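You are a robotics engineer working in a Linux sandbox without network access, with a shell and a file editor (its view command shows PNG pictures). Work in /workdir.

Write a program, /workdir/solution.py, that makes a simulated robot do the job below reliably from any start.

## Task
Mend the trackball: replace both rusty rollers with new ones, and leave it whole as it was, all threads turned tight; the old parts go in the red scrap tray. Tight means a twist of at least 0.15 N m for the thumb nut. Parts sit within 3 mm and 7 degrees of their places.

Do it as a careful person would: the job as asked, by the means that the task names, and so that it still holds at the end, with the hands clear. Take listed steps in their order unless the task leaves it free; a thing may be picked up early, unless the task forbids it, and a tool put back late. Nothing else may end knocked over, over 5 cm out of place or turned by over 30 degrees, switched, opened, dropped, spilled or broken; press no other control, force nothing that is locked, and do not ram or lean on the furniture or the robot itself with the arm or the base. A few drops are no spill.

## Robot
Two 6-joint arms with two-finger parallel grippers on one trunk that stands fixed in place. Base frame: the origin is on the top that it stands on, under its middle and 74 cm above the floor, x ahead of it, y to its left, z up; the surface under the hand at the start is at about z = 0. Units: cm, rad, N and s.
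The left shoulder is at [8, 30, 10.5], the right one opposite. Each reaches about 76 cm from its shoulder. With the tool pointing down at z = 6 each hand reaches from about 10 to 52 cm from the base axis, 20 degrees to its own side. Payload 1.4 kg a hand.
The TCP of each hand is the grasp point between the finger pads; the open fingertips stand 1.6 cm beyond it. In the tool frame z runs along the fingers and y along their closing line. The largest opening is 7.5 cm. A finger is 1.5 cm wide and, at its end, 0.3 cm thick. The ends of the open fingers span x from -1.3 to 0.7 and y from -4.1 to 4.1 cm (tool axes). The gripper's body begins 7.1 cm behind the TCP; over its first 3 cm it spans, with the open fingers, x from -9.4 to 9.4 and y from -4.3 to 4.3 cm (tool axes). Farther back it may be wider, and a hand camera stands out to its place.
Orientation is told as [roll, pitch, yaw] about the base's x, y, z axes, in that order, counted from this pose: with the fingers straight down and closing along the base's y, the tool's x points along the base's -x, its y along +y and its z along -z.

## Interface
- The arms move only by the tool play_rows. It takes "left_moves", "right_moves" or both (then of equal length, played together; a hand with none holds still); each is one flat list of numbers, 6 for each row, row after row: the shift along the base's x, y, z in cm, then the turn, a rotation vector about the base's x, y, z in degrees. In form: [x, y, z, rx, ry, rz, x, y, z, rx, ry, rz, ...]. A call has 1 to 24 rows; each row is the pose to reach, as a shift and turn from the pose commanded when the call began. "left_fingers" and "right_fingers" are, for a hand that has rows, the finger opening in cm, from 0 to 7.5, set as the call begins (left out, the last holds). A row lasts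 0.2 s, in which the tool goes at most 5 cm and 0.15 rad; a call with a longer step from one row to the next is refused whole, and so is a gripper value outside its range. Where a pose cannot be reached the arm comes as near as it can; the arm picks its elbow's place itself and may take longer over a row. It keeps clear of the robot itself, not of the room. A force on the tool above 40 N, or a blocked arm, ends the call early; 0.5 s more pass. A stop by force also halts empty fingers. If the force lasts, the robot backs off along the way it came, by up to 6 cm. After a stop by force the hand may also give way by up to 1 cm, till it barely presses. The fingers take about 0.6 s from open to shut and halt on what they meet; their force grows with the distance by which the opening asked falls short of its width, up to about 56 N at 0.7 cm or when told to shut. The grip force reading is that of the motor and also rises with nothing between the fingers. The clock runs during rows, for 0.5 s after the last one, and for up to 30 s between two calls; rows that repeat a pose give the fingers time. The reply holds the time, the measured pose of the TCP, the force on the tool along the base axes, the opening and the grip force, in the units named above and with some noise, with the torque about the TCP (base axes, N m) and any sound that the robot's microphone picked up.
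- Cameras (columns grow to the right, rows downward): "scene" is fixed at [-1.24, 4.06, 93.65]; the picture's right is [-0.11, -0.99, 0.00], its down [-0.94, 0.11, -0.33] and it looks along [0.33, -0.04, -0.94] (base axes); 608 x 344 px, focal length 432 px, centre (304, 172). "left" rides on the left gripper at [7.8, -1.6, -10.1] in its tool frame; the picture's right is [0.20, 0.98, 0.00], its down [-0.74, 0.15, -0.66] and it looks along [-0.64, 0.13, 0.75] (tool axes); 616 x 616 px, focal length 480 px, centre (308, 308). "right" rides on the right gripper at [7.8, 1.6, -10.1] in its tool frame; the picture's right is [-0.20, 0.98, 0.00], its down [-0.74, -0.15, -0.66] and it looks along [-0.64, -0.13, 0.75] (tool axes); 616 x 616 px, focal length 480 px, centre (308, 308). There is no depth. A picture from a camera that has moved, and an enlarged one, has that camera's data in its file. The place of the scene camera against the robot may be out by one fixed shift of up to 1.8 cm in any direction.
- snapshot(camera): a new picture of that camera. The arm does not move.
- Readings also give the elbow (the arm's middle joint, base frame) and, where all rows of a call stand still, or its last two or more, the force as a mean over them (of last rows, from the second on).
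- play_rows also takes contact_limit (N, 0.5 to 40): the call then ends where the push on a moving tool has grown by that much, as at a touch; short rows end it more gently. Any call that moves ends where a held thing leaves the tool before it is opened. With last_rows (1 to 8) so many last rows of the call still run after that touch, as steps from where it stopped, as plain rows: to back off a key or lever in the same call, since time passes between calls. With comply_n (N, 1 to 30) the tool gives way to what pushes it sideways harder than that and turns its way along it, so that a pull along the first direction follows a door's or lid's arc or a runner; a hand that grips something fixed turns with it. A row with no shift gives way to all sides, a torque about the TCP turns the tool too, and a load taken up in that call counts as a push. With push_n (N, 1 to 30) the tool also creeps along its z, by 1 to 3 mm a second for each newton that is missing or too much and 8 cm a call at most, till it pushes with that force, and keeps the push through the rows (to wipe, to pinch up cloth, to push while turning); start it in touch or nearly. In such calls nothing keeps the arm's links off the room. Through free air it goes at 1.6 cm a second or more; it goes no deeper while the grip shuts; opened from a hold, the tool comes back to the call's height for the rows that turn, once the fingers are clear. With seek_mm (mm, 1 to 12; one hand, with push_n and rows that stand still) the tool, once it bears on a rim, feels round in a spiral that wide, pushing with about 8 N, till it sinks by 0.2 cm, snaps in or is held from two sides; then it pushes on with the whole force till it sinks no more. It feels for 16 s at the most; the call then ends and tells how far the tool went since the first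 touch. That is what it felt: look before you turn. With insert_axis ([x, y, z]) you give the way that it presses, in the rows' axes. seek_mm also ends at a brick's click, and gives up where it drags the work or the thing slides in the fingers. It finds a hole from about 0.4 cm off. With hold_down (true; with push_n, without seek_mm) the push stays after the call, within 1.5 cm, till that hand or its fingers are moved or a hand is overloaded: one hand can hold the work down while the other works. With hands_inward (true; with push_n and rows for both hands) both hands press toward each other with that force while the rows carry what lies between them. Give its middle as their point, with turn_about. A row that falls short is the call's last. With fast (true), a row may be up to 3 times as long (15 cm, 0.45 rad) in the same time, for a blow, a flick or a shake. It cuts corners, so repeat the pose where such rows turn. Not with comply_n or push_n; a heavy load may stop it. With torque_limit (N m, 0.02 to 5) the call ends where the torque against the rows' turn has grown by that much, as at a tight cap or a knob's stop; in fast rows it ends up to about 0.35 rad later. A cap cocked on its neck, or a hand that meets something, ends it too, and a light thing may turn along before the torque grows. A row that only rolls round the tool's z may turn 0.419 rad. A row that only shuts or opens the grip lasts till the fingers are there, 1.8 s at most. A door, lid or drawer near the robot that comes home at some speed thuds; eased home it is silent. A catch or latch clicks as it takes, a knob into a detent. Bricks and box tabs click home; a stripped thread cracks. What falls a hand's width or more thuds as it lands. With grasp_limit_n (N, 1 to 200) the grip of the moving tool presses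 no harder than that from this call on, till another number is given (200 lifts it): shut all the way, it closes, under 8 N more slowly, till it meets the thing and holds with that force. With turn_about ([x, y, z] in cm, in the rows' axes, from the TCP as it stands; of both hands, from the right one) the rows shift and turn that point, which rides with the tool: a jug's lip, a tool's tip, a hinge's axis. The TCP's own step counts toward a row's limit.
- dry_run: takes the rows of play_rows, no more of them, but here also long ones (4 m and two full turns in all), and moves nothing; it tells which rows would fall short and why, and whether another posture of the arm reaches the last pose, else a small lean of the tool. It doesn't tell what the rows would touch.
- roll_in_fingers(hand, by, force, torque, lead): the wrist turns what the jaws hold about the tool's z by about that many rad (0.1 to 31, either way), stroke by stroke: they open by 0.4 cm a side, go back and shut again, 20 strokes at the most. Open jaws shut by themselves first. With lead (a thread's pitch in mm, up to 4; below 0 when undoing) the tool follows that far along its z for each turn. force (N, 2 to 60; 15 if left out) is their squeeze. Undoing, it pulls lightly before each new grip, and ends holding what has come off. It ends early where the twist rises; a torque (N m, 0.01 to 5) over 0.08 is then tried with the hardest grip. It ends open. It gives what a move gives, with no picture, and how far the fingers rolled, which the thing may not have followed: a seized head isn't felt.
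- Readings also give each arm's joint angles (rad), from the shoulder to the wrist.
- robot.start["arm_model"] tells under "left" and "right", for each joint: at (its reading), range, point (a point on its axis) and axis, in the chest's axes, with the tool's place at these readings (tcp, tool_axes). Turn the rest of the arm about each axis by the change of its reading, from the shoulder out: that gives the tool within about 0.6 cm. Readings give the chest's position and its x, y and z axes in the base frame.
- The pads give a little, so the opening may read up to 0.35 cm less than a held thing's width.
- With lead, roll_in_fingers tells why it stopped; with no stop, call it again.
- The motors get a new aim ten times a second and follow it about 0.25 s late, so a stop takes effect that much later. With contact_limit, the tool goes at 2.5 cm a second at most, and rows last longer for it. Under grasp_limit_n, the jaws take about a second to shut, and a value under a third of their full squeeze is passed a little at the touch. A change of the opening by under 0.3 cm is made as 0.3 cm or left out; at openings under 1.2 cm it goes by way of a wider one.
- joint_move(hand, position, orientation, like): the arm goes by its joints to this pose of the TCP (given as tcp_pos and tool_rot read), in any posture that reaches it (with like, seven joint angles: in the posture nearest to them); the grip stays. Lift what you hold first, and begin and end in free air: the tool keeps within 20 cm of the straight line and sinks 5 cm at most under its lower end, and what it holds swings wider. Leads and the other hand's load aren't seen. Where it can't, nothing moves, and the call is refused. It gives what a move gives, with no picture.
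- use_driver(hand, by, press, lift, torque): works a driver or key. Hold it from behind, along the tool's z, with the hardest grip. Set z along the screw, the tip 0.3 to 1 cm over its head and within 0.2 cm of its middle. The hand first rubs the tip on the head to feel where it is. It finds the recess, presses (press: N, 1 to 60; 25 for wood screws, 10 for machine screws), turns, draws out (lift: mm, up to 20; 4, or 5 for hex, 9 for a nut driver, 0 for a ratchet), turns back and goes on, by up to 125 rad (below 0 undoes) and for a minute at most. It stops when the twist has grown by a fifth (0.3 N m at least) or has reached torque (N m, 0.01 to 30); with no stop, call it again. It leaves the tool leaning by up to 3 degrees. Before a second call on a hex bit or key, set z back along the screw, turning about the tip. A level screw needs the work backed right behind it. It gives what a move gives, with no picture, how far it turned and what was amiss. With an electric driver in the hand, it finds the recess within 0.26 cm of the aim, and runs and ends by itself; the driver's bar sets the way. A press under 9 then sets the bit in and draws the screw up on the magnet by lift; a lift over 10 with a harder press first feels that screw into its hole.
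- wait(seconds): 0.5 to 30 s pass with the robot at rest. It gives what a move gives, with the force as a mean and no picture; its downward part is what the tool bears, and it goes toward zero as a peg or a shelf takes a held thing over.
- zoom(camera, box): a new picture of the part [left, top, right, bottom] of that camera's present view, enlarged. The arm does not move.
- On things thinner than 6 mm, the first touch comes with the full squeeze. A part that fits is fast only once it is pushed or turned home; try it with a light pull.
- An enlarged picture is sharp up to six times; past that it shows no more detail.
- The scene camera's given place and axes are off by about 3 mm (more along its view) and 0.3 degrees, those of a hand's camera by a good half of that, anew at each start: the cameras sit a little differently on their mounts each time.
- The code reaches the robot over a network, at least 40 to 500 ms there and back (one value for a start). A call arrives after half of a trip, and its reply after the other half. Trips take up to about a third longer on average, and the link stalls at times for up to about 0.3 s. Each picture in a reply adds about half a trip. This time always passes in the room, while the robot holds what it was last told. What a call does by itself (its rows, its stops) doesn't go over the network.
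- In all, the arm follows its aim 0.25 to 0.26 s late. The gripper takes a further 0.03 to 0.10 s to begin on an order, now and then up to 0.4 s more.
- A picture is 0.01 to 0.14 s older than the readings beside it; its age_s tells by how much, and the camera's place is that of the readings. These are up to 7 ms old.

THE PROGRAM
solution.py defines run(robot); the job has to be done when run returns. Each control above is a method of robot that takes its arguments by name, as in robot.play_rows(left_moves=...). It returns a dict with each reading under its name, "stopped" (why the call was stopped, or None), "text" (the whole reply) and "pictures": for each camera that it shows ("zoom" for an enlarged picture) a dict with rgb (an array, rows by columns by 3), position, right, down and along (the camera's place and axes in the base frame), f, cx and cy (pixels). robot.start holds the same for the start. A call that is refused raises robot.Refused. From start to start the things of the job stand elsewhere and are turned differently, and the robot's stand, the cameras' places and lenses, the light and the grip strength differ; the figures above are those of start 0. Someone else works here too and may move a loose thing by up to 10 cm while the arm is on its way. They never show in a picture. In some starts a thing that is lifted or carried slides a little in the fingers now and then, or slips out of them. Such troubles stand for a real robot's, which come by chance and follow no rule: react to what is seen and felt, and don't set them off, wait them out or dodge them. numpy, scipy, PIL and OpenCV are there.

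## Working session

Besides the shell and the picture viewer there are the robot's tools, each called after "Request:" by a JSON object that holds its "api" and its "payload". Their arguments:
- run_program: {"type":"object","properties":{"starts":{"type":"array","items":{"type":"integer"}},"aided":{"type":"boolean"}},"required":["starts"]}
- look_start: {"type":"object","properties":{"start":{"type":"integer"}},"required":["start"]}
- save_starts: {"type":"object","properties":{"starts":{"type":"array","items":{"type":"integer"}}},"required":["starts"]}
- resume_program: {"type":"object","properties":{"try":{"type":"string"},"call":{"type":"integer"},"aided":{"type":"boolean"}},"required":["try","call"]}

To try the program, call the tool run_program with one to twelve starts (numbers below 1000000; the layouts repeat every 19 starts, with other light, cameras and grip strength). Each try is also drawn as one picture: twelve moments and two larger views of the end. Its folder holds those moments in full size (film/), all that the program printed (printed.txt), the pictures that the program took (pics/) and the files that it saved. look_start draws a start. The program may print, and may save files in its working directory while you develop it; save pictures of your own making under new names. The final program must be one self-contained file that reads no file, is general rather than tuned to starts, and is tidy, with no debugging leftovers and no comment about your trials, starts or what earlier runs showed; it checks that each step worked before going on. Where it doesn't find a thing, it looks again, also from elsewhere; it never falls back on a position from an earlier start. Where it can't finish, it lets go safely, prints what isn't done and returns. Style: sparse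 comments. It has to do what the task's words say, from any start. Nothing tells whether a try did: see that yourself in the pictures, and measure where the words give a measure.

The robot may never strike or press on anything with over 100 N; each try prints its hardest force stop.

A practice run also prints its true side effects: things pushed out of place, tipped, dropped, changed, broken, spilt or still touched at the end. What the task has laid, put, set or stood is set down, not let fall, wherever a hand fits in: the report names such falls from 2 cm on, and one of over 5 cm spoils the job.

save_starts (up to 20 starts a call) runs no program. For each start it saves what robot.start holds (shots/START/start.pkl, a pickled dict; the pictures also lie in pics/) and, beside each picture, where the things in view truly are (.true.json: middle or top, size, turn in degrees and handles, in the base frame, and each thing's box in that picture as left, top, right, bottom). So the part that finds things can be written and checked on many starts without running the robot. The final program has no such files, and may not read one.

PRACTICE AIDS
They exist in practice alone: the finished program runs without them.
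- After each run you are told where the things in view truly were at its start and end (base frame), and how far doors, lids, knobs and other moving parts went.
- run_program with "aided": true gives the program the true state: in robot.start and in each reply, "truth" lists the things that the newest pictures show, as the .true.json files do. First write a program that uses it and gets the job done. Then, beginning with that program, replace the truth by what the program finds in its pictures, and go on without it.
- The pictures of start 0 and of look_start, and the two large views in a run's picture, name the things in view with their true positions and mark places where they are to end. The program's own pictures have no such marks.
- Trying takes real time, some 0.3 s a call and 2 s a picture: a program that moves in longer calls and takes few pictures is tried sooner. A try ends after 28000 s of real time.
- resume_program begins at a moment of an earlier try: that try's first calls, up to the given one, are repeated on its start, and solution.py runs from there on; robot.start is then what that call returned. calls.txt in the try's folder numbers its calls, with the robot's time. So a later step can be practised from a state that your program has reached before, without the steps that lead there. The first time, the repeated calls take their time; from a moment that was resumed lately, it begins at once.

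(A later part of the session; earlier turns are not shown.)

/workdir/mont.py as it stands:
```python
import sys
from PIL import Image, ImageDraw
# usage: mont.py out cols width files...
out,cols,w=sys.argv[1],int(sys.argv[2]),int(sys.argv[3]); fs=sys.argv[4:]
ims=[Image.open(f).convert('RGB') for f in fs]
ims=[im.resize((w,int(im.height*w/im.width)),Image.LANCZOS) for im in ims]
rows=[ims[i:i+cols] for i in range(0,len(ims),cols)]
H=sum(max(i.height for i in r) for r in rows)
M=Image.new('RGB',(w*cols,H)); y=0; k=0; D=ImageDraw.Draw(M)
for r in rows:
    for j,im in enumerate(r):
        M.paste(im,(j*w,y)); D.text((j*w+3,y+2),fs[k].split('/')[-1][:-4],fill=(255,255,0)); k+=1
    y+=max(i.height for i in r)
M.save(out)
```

View /workdir/v/a.png

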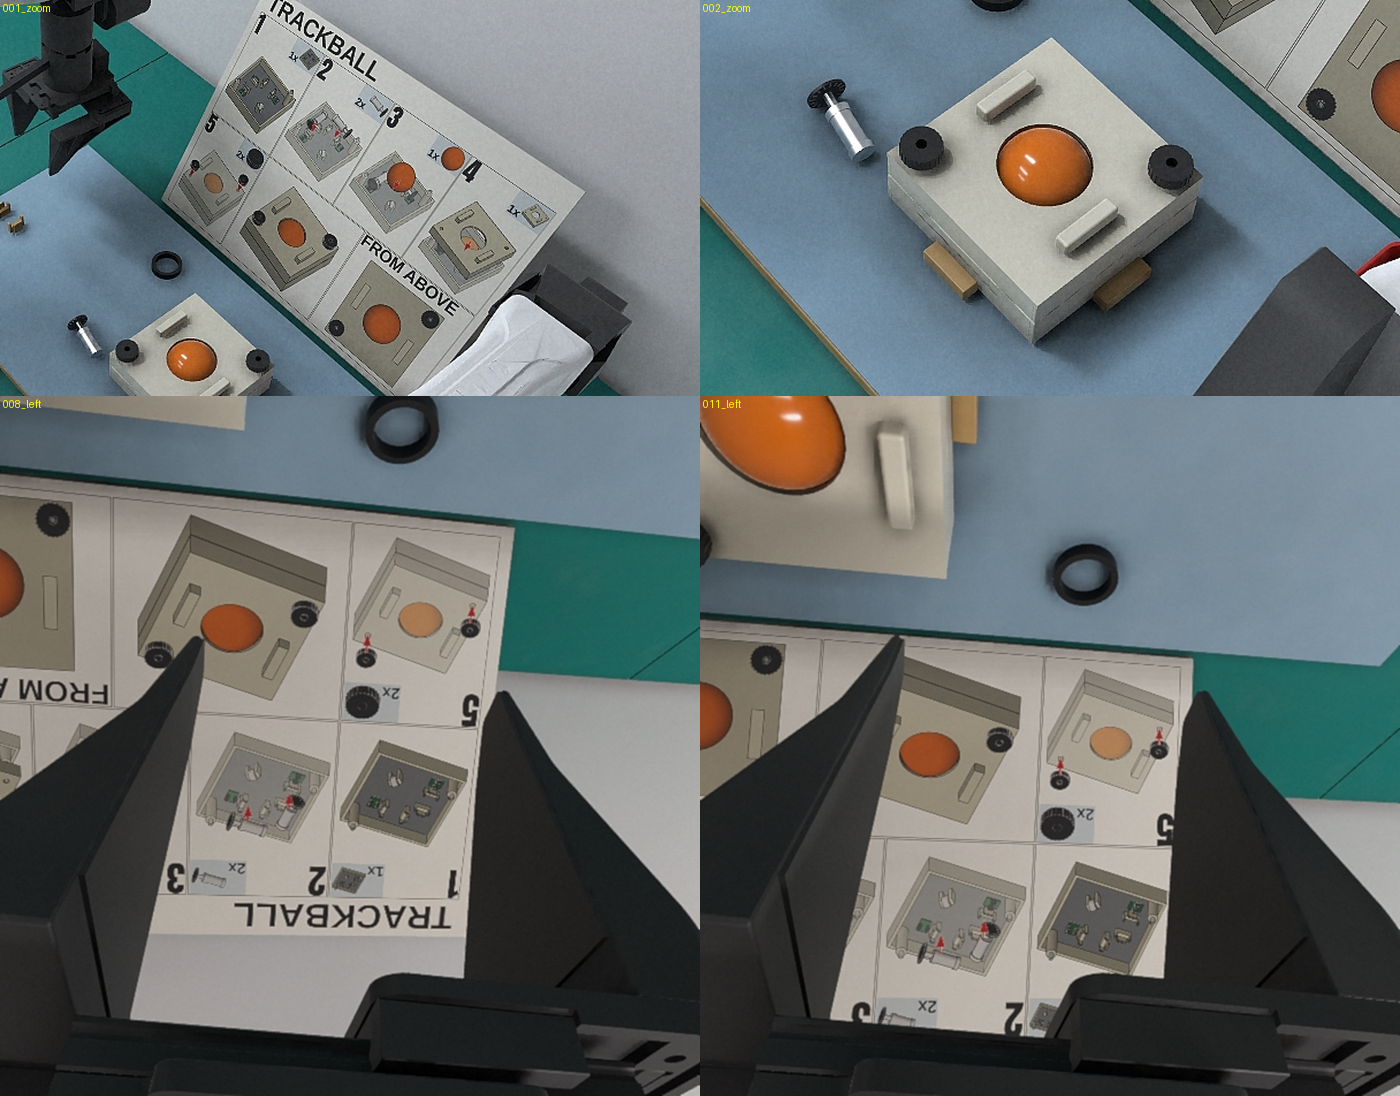

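```bash
cd /workdir; cat > kin.py <<'EOF'
import numpy as np, pickle
from scipy.spatial.transform import Rotation as Rot
R0=np.diag([-1.,1,-1])
def rpy(r): return Rot.from_euler('xyz',r).as_matrix()@R0
def rv(w):
    a=np.linalg.norm(w)
    if a<1e-12: return np.eye(3)
    k=w/a; K=np.array([[0,-k[2],k[1]],[k[2],0,-k[0]],[-k[1],k[0],0]])
    return np.eye(3)+np.sin(a)*K+(1-np.cos(a))*K@K
class Kin:
    def __init__(s,start,h):
        m=start['arm_model'][h]; s.idx=[0,1,3,4,5,6]
        s.at=np.array(m['at'])[s.idx]; s.rng=np.array(m['range'])[s.idx]
        c=np.array(start['chest position'])
        s.pt=np.array(m['point'])[s.idx]+c; s.ax=np.array(m['axis'])[s.idx]; s.ax/=np.linalg.norm(s.ax,axis=1)[:,None]
        s.tcp=np.array(m['tcp'])+c; s.R=np.array(m['tool_axes']).T
    def fk(s,q):
        R=np.eye(3); t=np.zeros(3); A=[];P=[]
        for i in range(6):
            a=R@s.ax[i]; p=R@s.pt[i]+t; A.append(a);P.append(p)
            Q=rv(a*(q[i]-s.at[i])); R=Q@R; t=Q@(t-p)+p
        p=R@s.tcp+t; A=np.array(A);P=np.array(P)
        J=np.vstack([np.cross(A,p-P).T,A.T])
        return p,R@s.R,J,P
    def ik(s,p,R,q=None):
        q=s.at.copy() if q is None else q.copy()
        for it in range(40):
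            pp,RR,J,_=s.fk(q)
            e=np.r_[p-pp,20*Rot.from_matrix(R@RR.T).as_rotvec()]
            if np.linalg.norm(e)<1e-3: break
            J=J.copy(); J[3:]*=20
            d=np.linalg.solve(J.T@J+0.5*np.eye(6),J.T@e)
            q+=d*min(1,0.4/np.abs(d).max())
        marg=np.minimum(q-s.rng[:,0],s.rng[:,1]-q)
        return q,(marg.min() if np.linalg.norm(e)<.02 else -9)
if __name__=='__main__':
    st=pickle.load(open('shots/0/start.pkl','rb'))
    k=Kin(st,'right')
    print('max z tool down, by radius from shoulder axis; columns: outward lean 0,5,10,20 deg')
    for r in range(8,64,4):
        out=[]
        for lean in (0,5,10,20,-10):
            zs=[z for z in np.arange(0,36,1.) if k.ik(np.array([6+r,-30,z]),rpy([0,-np.radians(lean),0]))[1]>0.02]
            out.append((min(zs),max(zs)) if zs else None)
        print(r,[tuple(map(int,o)) if o else None for o in out])
EOF
python3 kin.py
```

```text
max z tool down, by radius from shoulder axis; columns: outward lean 0,5,10,20 deg
8 [(0, 13), (0, 13), (0, 14), (0, 16), (0, 11)]
12 [(0, 15), (0, 16), (0, 17), (0, 20), (0, 13)]
16 [(0, 16), (0, 18), (0, 19), (0, 22), (0, 14)]
20 [(0, 17), (0, 19), (0, 20), (0, 24), (0, 14)]
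24 [(0, 17), (0, 19), (0, 21), (0, 25), (0, 13)]
28 [(0, 16), (0, 19), (0, 21), (0, 25), (0, 12)]
32 [(0, 15), (0, 18), (0, 20), (0, 25), (0, 10)]
36 [(0, 13), (0, 16), (0, 19), (0, 24), (0, 7)]
40 [(0, 10), (0, 13), (0, 16), (0, 22), (0, 3)]
44 [(0, 6), (0, 10), (0, 13), (0, 20), None]
48 [None, (0, 3), (0, 8), (0, 16), None]
52 [None, None, None, (0, 10), None]
56 [None, None, None, None, None]
60 [None, None, None, None, None]
```

```bash
cd /workdir; cat > dev0.py <<'EOF'
import numpy as np, pickle, sys
from kin import *
class Dev:
    def __init__(s,robot,start=None):
        s.robot=robot; s.last=robot.start; st=start or robot.start
        s.kin={h:Kin(st,h) for h in ('left','right')}
        s.cmd={h:s.pose(h) for h in ('left','right')}
        s.log=[]
    def pose(s,h): return np.array(s.last[h+'_tcp_pos']),rpy(s.last[h+'_tool_rot'])
    def call(s,name,**kw):
        r=getattr(s.robot,name)(**kw)
        if 'left_tcp_pos' in r: s.last=r
        s.log.append((name,kw,{k:v for k,v in r.items()},{h:(c[0].copy(),c[1].copy()) for h,c in s.cmd.items()}))
        return r
    def extra(s,r):
        return [l for l in r['text'].split('\n') if not l.startswith(('left_','right_','chest','time'))]
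    def go(s,h,p,R,f=None,step=3,hold=0,**k):
        p0,R_0=s.cmd[h]
        d=np.array(p)-p0; w=Rot.from_matrix(R@R_0.T).as_rotvec()
        n=int(max(1,np.ceil(np.linalg.norm(d)/step),np.ceil(np.linalg.norm(w)/.14)))
        rows=[]
        for i in list(range(1,n+1))+[n]*hold: rows+=list(d*i/n)+list(np.degrees(w*i/n))
        kw={h+'_moves':[float(x) for x in rows]}
        if f is not None: kw[h+'_fingers']=f
        s.cmd[h]=(np.array(p,float),R)
        r=s.call('play_rows',**kw,**k)
        pm,Rm=s.pose(h)
        print('GO',h,np.round(p,2),'err',np.round(pm-p,2),np.round(np.degrees(Rot.from_matrix(Rm@R.T).as_rotvec()),1),'F',r[h+'_wrist_force'],'w',r[h+'_width'],r[h+'_gripper_force'],r['stopped'],[e for e in s.extra(r) if 'allow' not in e])
        return r
    def ori(s,h,p,yaw=0,lean=0):
        b=np.array([6,30 if h=='left' else -30]); a=np.arctan2(p[1]-b[1],p[0]-b[0])
        return rv(np.array([np.sin(a),-np.cos(a),0])*np.radians(lean))@rpy([0,0,a+np.radians(yaw)])
    def save(s): pickle.dump(s.log,open('log.pkl','wb'))
EOF
cat > solution.py <<'EOF'
import sys; sys.path.insert(0,'/workdir')
from dev0 import *
def run(robot):
    d=Dev(robot)
    c=np.array([36.3,-2.4])
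    for h,sg in (('left',1),('right',-1)):
        p=[34,sg*25,16]; d.go(h,p,d.ori(h,p,0,15))
        for off,z,yaw,lean in [((-4,sg*4),17,0,20),((-2,sg*2),14,0,15),((-2,sg*2),14,45,15),((-2,sg*2),14,-45,15),((-2,sg*2),14,90,15),((-2,sg*2),14,-90,15),((-5,sg*5),12,0,5)]:
            p=np.r_[c+off,z]; d.go(h,p,d.ori(h,p,yaw,lean))
            r=d.call('snapshot',camera=h)
        if h=='left':
            p=[38,8,22]; d.go(h,p,rpy([0,-0.6,0]))
            r=d.call('snapshot',camera=h)
            print(list(r.keys()))
            d.call('zoom',camera=h,box=[160,230,420,490])
        p=[34,sg*25,16]; d.go(h,p,d.ori(h,p,0,15))
    d.save()
EOF
```

```text
(no output)
```

Request:
{"api": "run_program", "payload": {"starts": [11]}}

```text
start 11: the program ran to its end; ended at 52 s after 35 calls; force stops 0; side effects: none; picture: runs/003_start11/film.png
truly, at the start (base frame, cm): new roller middle [30.8, 9.2, 2.4], turned 80.0 degrees; new roller middle [20.1, -15.6, 1.8], turned 132.0 degrees; ball middle [36.3, -2.4, 4.9], turned -90.0 degrees; trackball cover middle [36.3, -2.4, 5.7], turned -90.0 degrees; thumb nut middle [31.3, 2.6, 6.9], turned -90.0 degrees; thumb nut middle [41.3, -7.4, 6.9], turned -90.0 degrees; red scrap tray top [44.8, -25.4, 1.8], turned 90.0 degrees; scrap tray middle [44.8, -25.4, 2.7], turned -90.0 degrees; monitor plug middle [35.1, 45.3, 0.6], turned -90.0 degrees; monitor plug middle [35.1, 49.5, 0.6], turned -90.0 degrees; patch lead middle [25.5, 47.5, 0.3]; phono plug middle [34.8, 52.3, 0.6], turned -90.0 degrees; trackball base middle [36.3, -2.4, 4.2], turned -90.0 degrees; phono plug middle [34.8, 56.5, 0.6], turned -90.0 degrees; trackball project board middle [36.3, -2.4, 1.6], turned -90.0 degrees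; patch lead middle [25.5, 54.4, 0.3]
truly, at the end (base frame, cm): new roller middle [30.8, 9.2, 2.4], turned 80.0 degrees; ball middle [36.3, -2.4, 4.9], turned -90.0 degrees; trackball cover middle [36.3, -2.4, 5.7], turned -90.0 degrees; thumb nut middle [31.3, 2.6, 6.9], turned -90.0 degrees; thumb nut middle [41.3, -7.4, 6.9], turned -90.0 degrees; red scrap tray top [44.8, -25.4, 1.8], turned 90.0 degrees; scrap tray middle [44.8, -25.4, 2.7], turned -90.0 degrees; monitor plug middle [35.1, 45.3, 0.6], turned -90.0 degrees; trackball base middle [36.3, -2.4, 4.2], turned -90.0 degrees; trackball project board middle [36.3, -2.4, 1.6], turned -90.0 degrees; patch lead middle [25.5, 47.5, 0.3]; phono plug middle [34.8, 52.3, 0.6], turned -90.0 degrees; patch lead middle [25.5, 54.4, 0.3]; phono plug middle [34.8, 56.5, 0.6], turned -90.0 degrees; trackball leaflet middle [62.4, 0.1, 13.3], turned -90.0 degrees
GO left [34 25 16] err [ 0.19  0.05 -0.2 ] [-0.2  0.5  0.3] F [2.1, 0.4, 1.1] w 7.5 0.1 None []
GO left [32.3  1.6 17. ] err [-0.08  0.09  0.11] [-0.4  0.   0.6] F [-4.2, 6.1, -5.0] w 7.5 0.0 None []
GO left [34.3 -0.4 14. ] err [-0.15 -0.06  0.32] [-0.6 -0.4  0.1] F [-7.3, 7.8, -5.4] w 7.5 0.1 None []
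GO left [34.3 -0.4 14. ] err [ 0.04 -0.07 -0.33] [ 0.8  0.4 -0.6] F [5.3, -5.4, 2.5] w 7.5 0.1 None []
GO left [34.3 -0.4 14. ] err [ 0.01 -0.06 -0.34] [0.5 0.9 0.6] F [3.8, -5.6, 2.9] w 7.5 0.1 None []
GO left [34.3 -0.4 14. ] err [-0.14 -0.15 -0.42] [ 0.6  0.3 -0.6] F [4.4, -4.0, 2.9] w 7.5 0.0 None []
GO left [34.3 -0.4 14. ] err [ 0.07 -0.01 -0.31] [0.5 0.7 0.7] F [3.9, -5.7, 3.4] w 7.5 0.0 None []
GO left [31.3  2.6 12. ] err [-0.01  0.06  0.29] [-0.1 -0.5 -0.6] F [-3.6, 3.9, -1.8] w 7.5 0.1 None []
GO left [38  8 22] err [-0.3  -0.25 -0.78] [ 0.7  1.4 -0.7] F [-1.8, 2.9, -4.1] w 7.5 0.0 None []
['stopped', 'text', 'taken', 'pictures']
GO left [34 25 16] err [ 0.43 -0.05 -0.04] [ 0.2 -0.5  0.3] F [3.0, -1.3, 2.0] w 7.5 0.1 None []
GO right [ 34 -25  16] err [ 0.03 -0.12 -0.12] [ 0.2  0.4 -0. ] F [3.9, 0.5, 3.5] w 7.5 0.1 None []
GO right [32.3 -6.4 17. ] err [ 0.04 -0.39  0.1 ] [ 0.1  0.2 -0.5] F [-4.5, -3.9, -4.2] w 7.5 0.1 None []
GO right [34.3 -4.4 14. ] err [ 0.13 -0.22  0.16] [ 0.4 -0.3 -0.4] F [-5.7, -6.3, -4.1] w 7.5 0.0 None []
GO right [34.3 -4.4 14. ] err [ 0.17  0.1  -0.21] [-0.1  0.6 -0.5] F [5.7, 6.3, 3.1] w 7.5 0.0 None []
GO right [34.3 -4.4 14. ] err [ 0.02 -0.07 -0.19] [-0.8  0.2  0.6] F [4.4, 5.1, 2.9] w 7.5 0.0 None []
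GO right [34.3 -4.4 14. ] err [ 0.14  0.05 -0.17] [-0.2  0.5 -0.6] F [3.2, 2.3, 4.1] w 7.5 0.0 None []
GO right [34.3 -4.4 14. ] err [ 0.05  0.01 -0.15] [-0.7  0.3  0.5] F [6.5, 4.5, 3.4] w 7.5 0.2 None []
GO right [31.3 -7.4 12. ] err [0.18 0.21 0.33] [ 0.7 -0.6 -0.7] F [0.4, -0.8, 0.8] w 7.5 0.1 None []
GO right [ 34 -25  16] err [ 0.23  0.01 -0.09] [-0.3  0.5 -0.1] F [-0.3, 1.1, -0.6] w 7.5 0.1 None []
```

```bash
cd /workdir; R=runs/003_start11; ls $R $R/pics | tr '\n' ' '; P=$R/pics; python3 mont.py v/a.png 4 450 $(ls $P/*_left.png | sed -n 2,8p) $(ls $P/*_right.png | sed -n 2,2p); python3 -c "
from PIL import Image; import glob
Image.open(glob.glob('$P/*zoom.png')[0]).rotate(180).resize((1100,1100),Image.BICUBIC).save('v/b.png')"
```

```text
runs/003_start11: calls.txt film film.png log.pkl pics printed.txt solution.py  runs/003_start11/pics: 000_left.json 000_left.png 000_right.json 000_right.png 000_scene.json 000_scene.png 003_left.json 003_left.png 005_left.json 005_left.png 008_left.json 008_left.png 010_left.json 010_left.png 013_left.json 013_left.png 016_left.json 016_left.png 018_left.json 018_left.png 021_left.json 021_left.png 022_zoom.json 022_zoom.png 027_right.json 027_right.png 029_right.json 029_right.png 031_right.json 031_right.png 034_right.json 034_right.png 036_right.json 036_right.png 039_right.json 039_right.png 041_right.json 041_right.png 
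```

View /workdir/v/a.png

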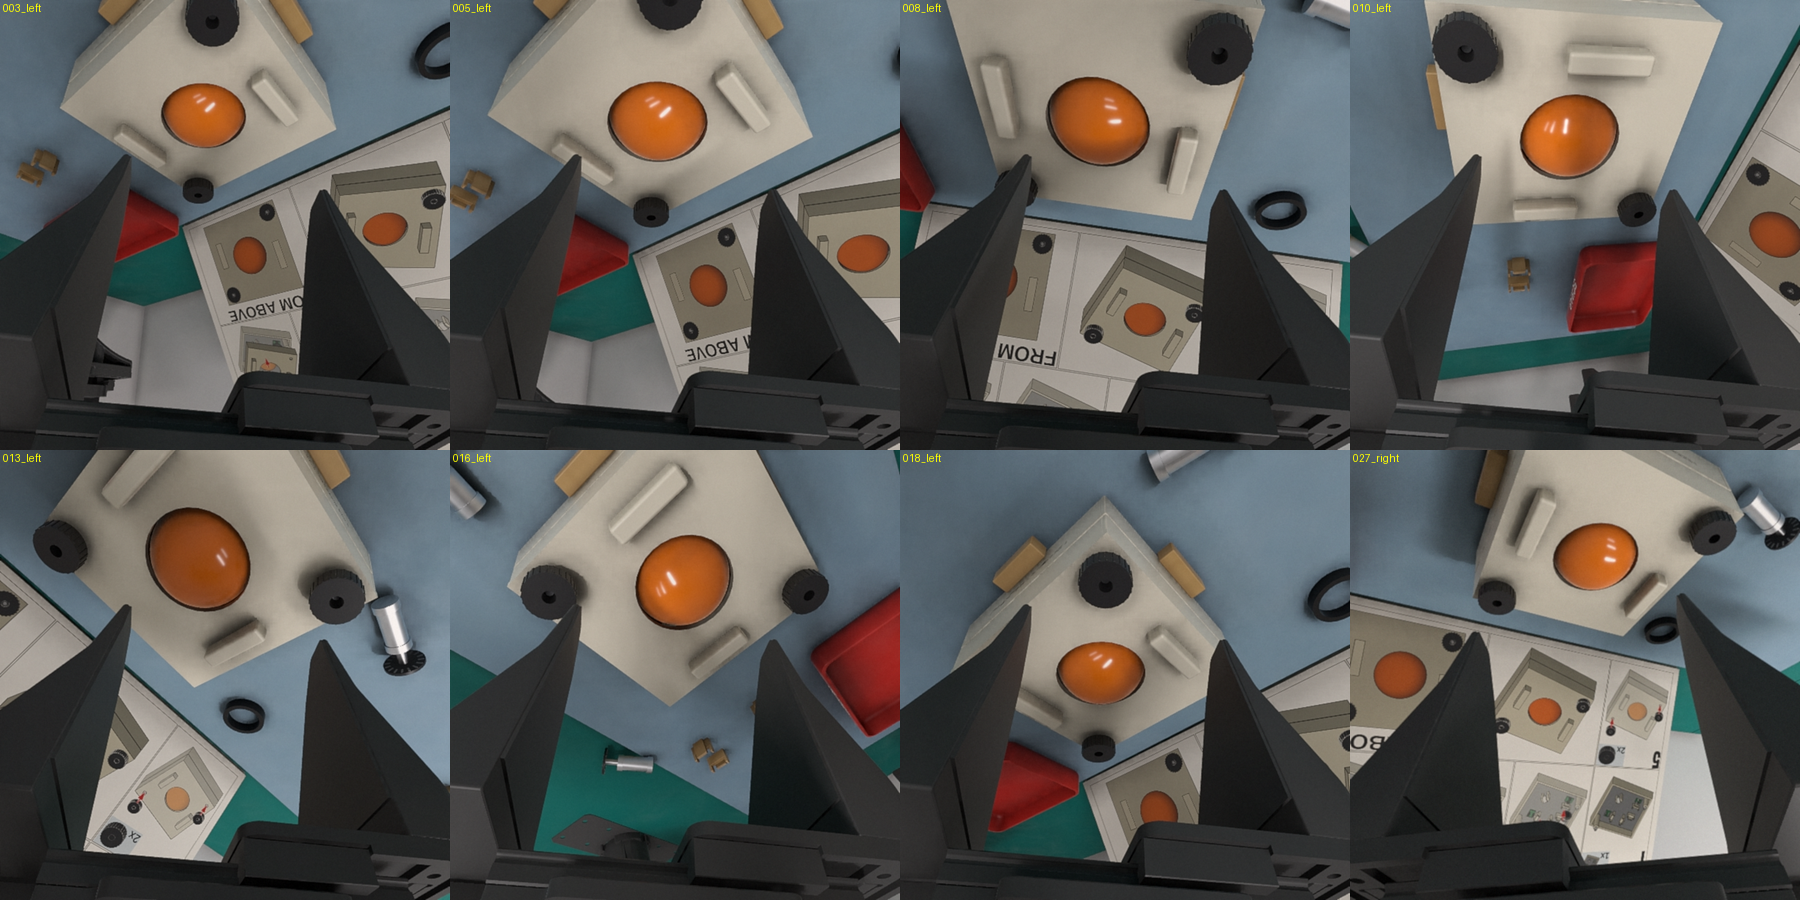

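View /workdir/v/b.png

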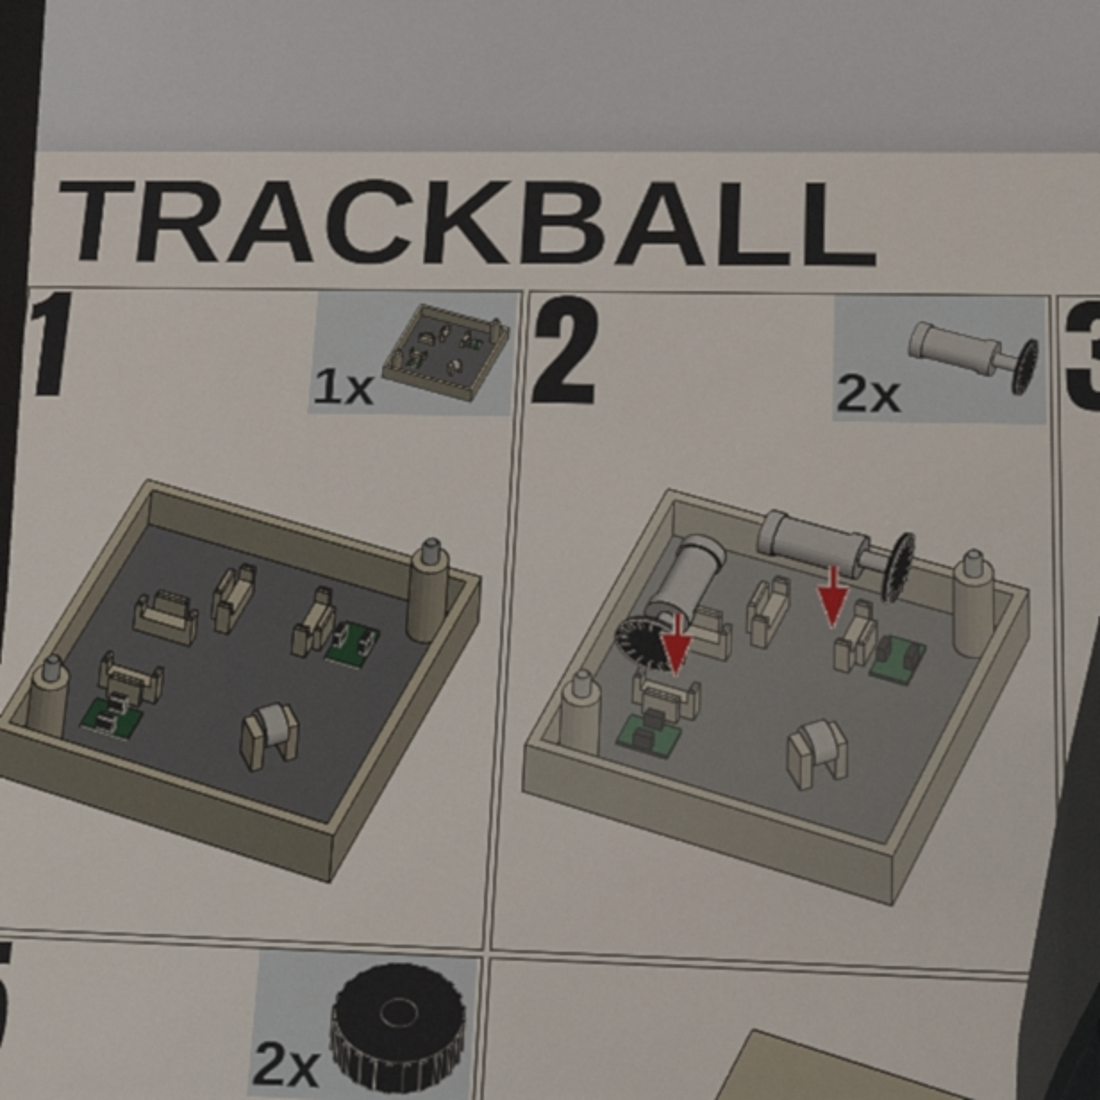

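```bash
cd /workdir; cat > vis0.py <<'EOF'
import numpy as np, cv2, pickle, json
from scipy.spatial.transform import Rotation as Rot
from scipy.optimize import least_squares
from kin import *
def T(R=np.eye(3),p=(0,0,0)):
    M=np.eye(4); M[:3,:3]=R; M[:3,3]=p; return M
inv=np.linalg.inv
def camT(pic):
    R=np.c_[pic['right'],pic['down'],pic['along']]; u,_,v=np.linalg.svd(R)
    return T(u@v,pic['position'])
def proj(pic,M,P):
    Q=np.asarray(P,float)@M[:3,:3].T+M[:3,3]
    return Q[...,:2]/Q[...,2:]*pic['f']+[pic['cx']-.5,pic['cy']-.5]
def line(a,b,ds=.4):
    a,b=np.array(a,float),np.array(b,float); L=np.linalg.norm(b-a); n=max(2,int(L/ds))
    t=(np.arange(n)+.5)/n
    return np.c_[a+np.outer(t,b-a),np.tile((b-a)/L,(n,1))]
def rect(x0,x1,y0,y1,z,ds=.4):
    c=[(x0,y0,z),(x1,y0,z),(x1,y1,z),(x0,y1,z)]
    return np.vstack([line(c[i],c[(i+1)%4],ds) for i in range(4)])
def circ(c,r,n=32):
    a=np.arange(n)*2*np.pi/n
    return np.c_[c[0]+r*np.cos(a),c[1]+r*np.sin(a),np.full(n,c[2]),-np.sin(a),np.cos(a),0*a]
def draw(pic,M,E,im=None,col=(0,255,0),s=2):
    if im is None: im=cv2.resize(pic['rgb'],None,fx=s,fy=s,interpolation=cv2.INTER_CUBIC)
    for u in proj(pic,M,E[:,:3]):
        if np.abs(u).max()<5000: cv2.circle(im,tuple(((u+.5)*s*16-8).astype(int)),16,col,-1,cv2.LINE_AA,4)
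    return im
def save(n,im): cv2.imwrite(n,im[...,::-1])
EOF
python3 - <<'EOF'
from vis0 import *
L=pickle.load(open('runs/003_start11/log.pkl','rb'))
pics=[(kw['camera'],r['pictures'][kw['camera']]) for n,kw,r,c in L if n=='snapshot']
E=np.vstack([rect(-6.4,6.4,-6.4,6.4,6.3),circ((-5,5,7.5),1.2),circ((5,-5,7.5),1.2),circ((0,0,6.3),2.6)])
ims=[draw(p,inv(camT(p))@T(p=(36.3,-2.4,0)),E,s=1) for h,p in pics]
del ims[7]
save('v/a.png',cv2.resize(np.vstack([np.hstack(ims[0:4]),np.hstack(ims[6:10]),np.hstack(ims[10:14])]),None,fx=.6,fy=.6,interpolation=cv2.INTER_AREA))
EOF
```

```text
(no output)
```

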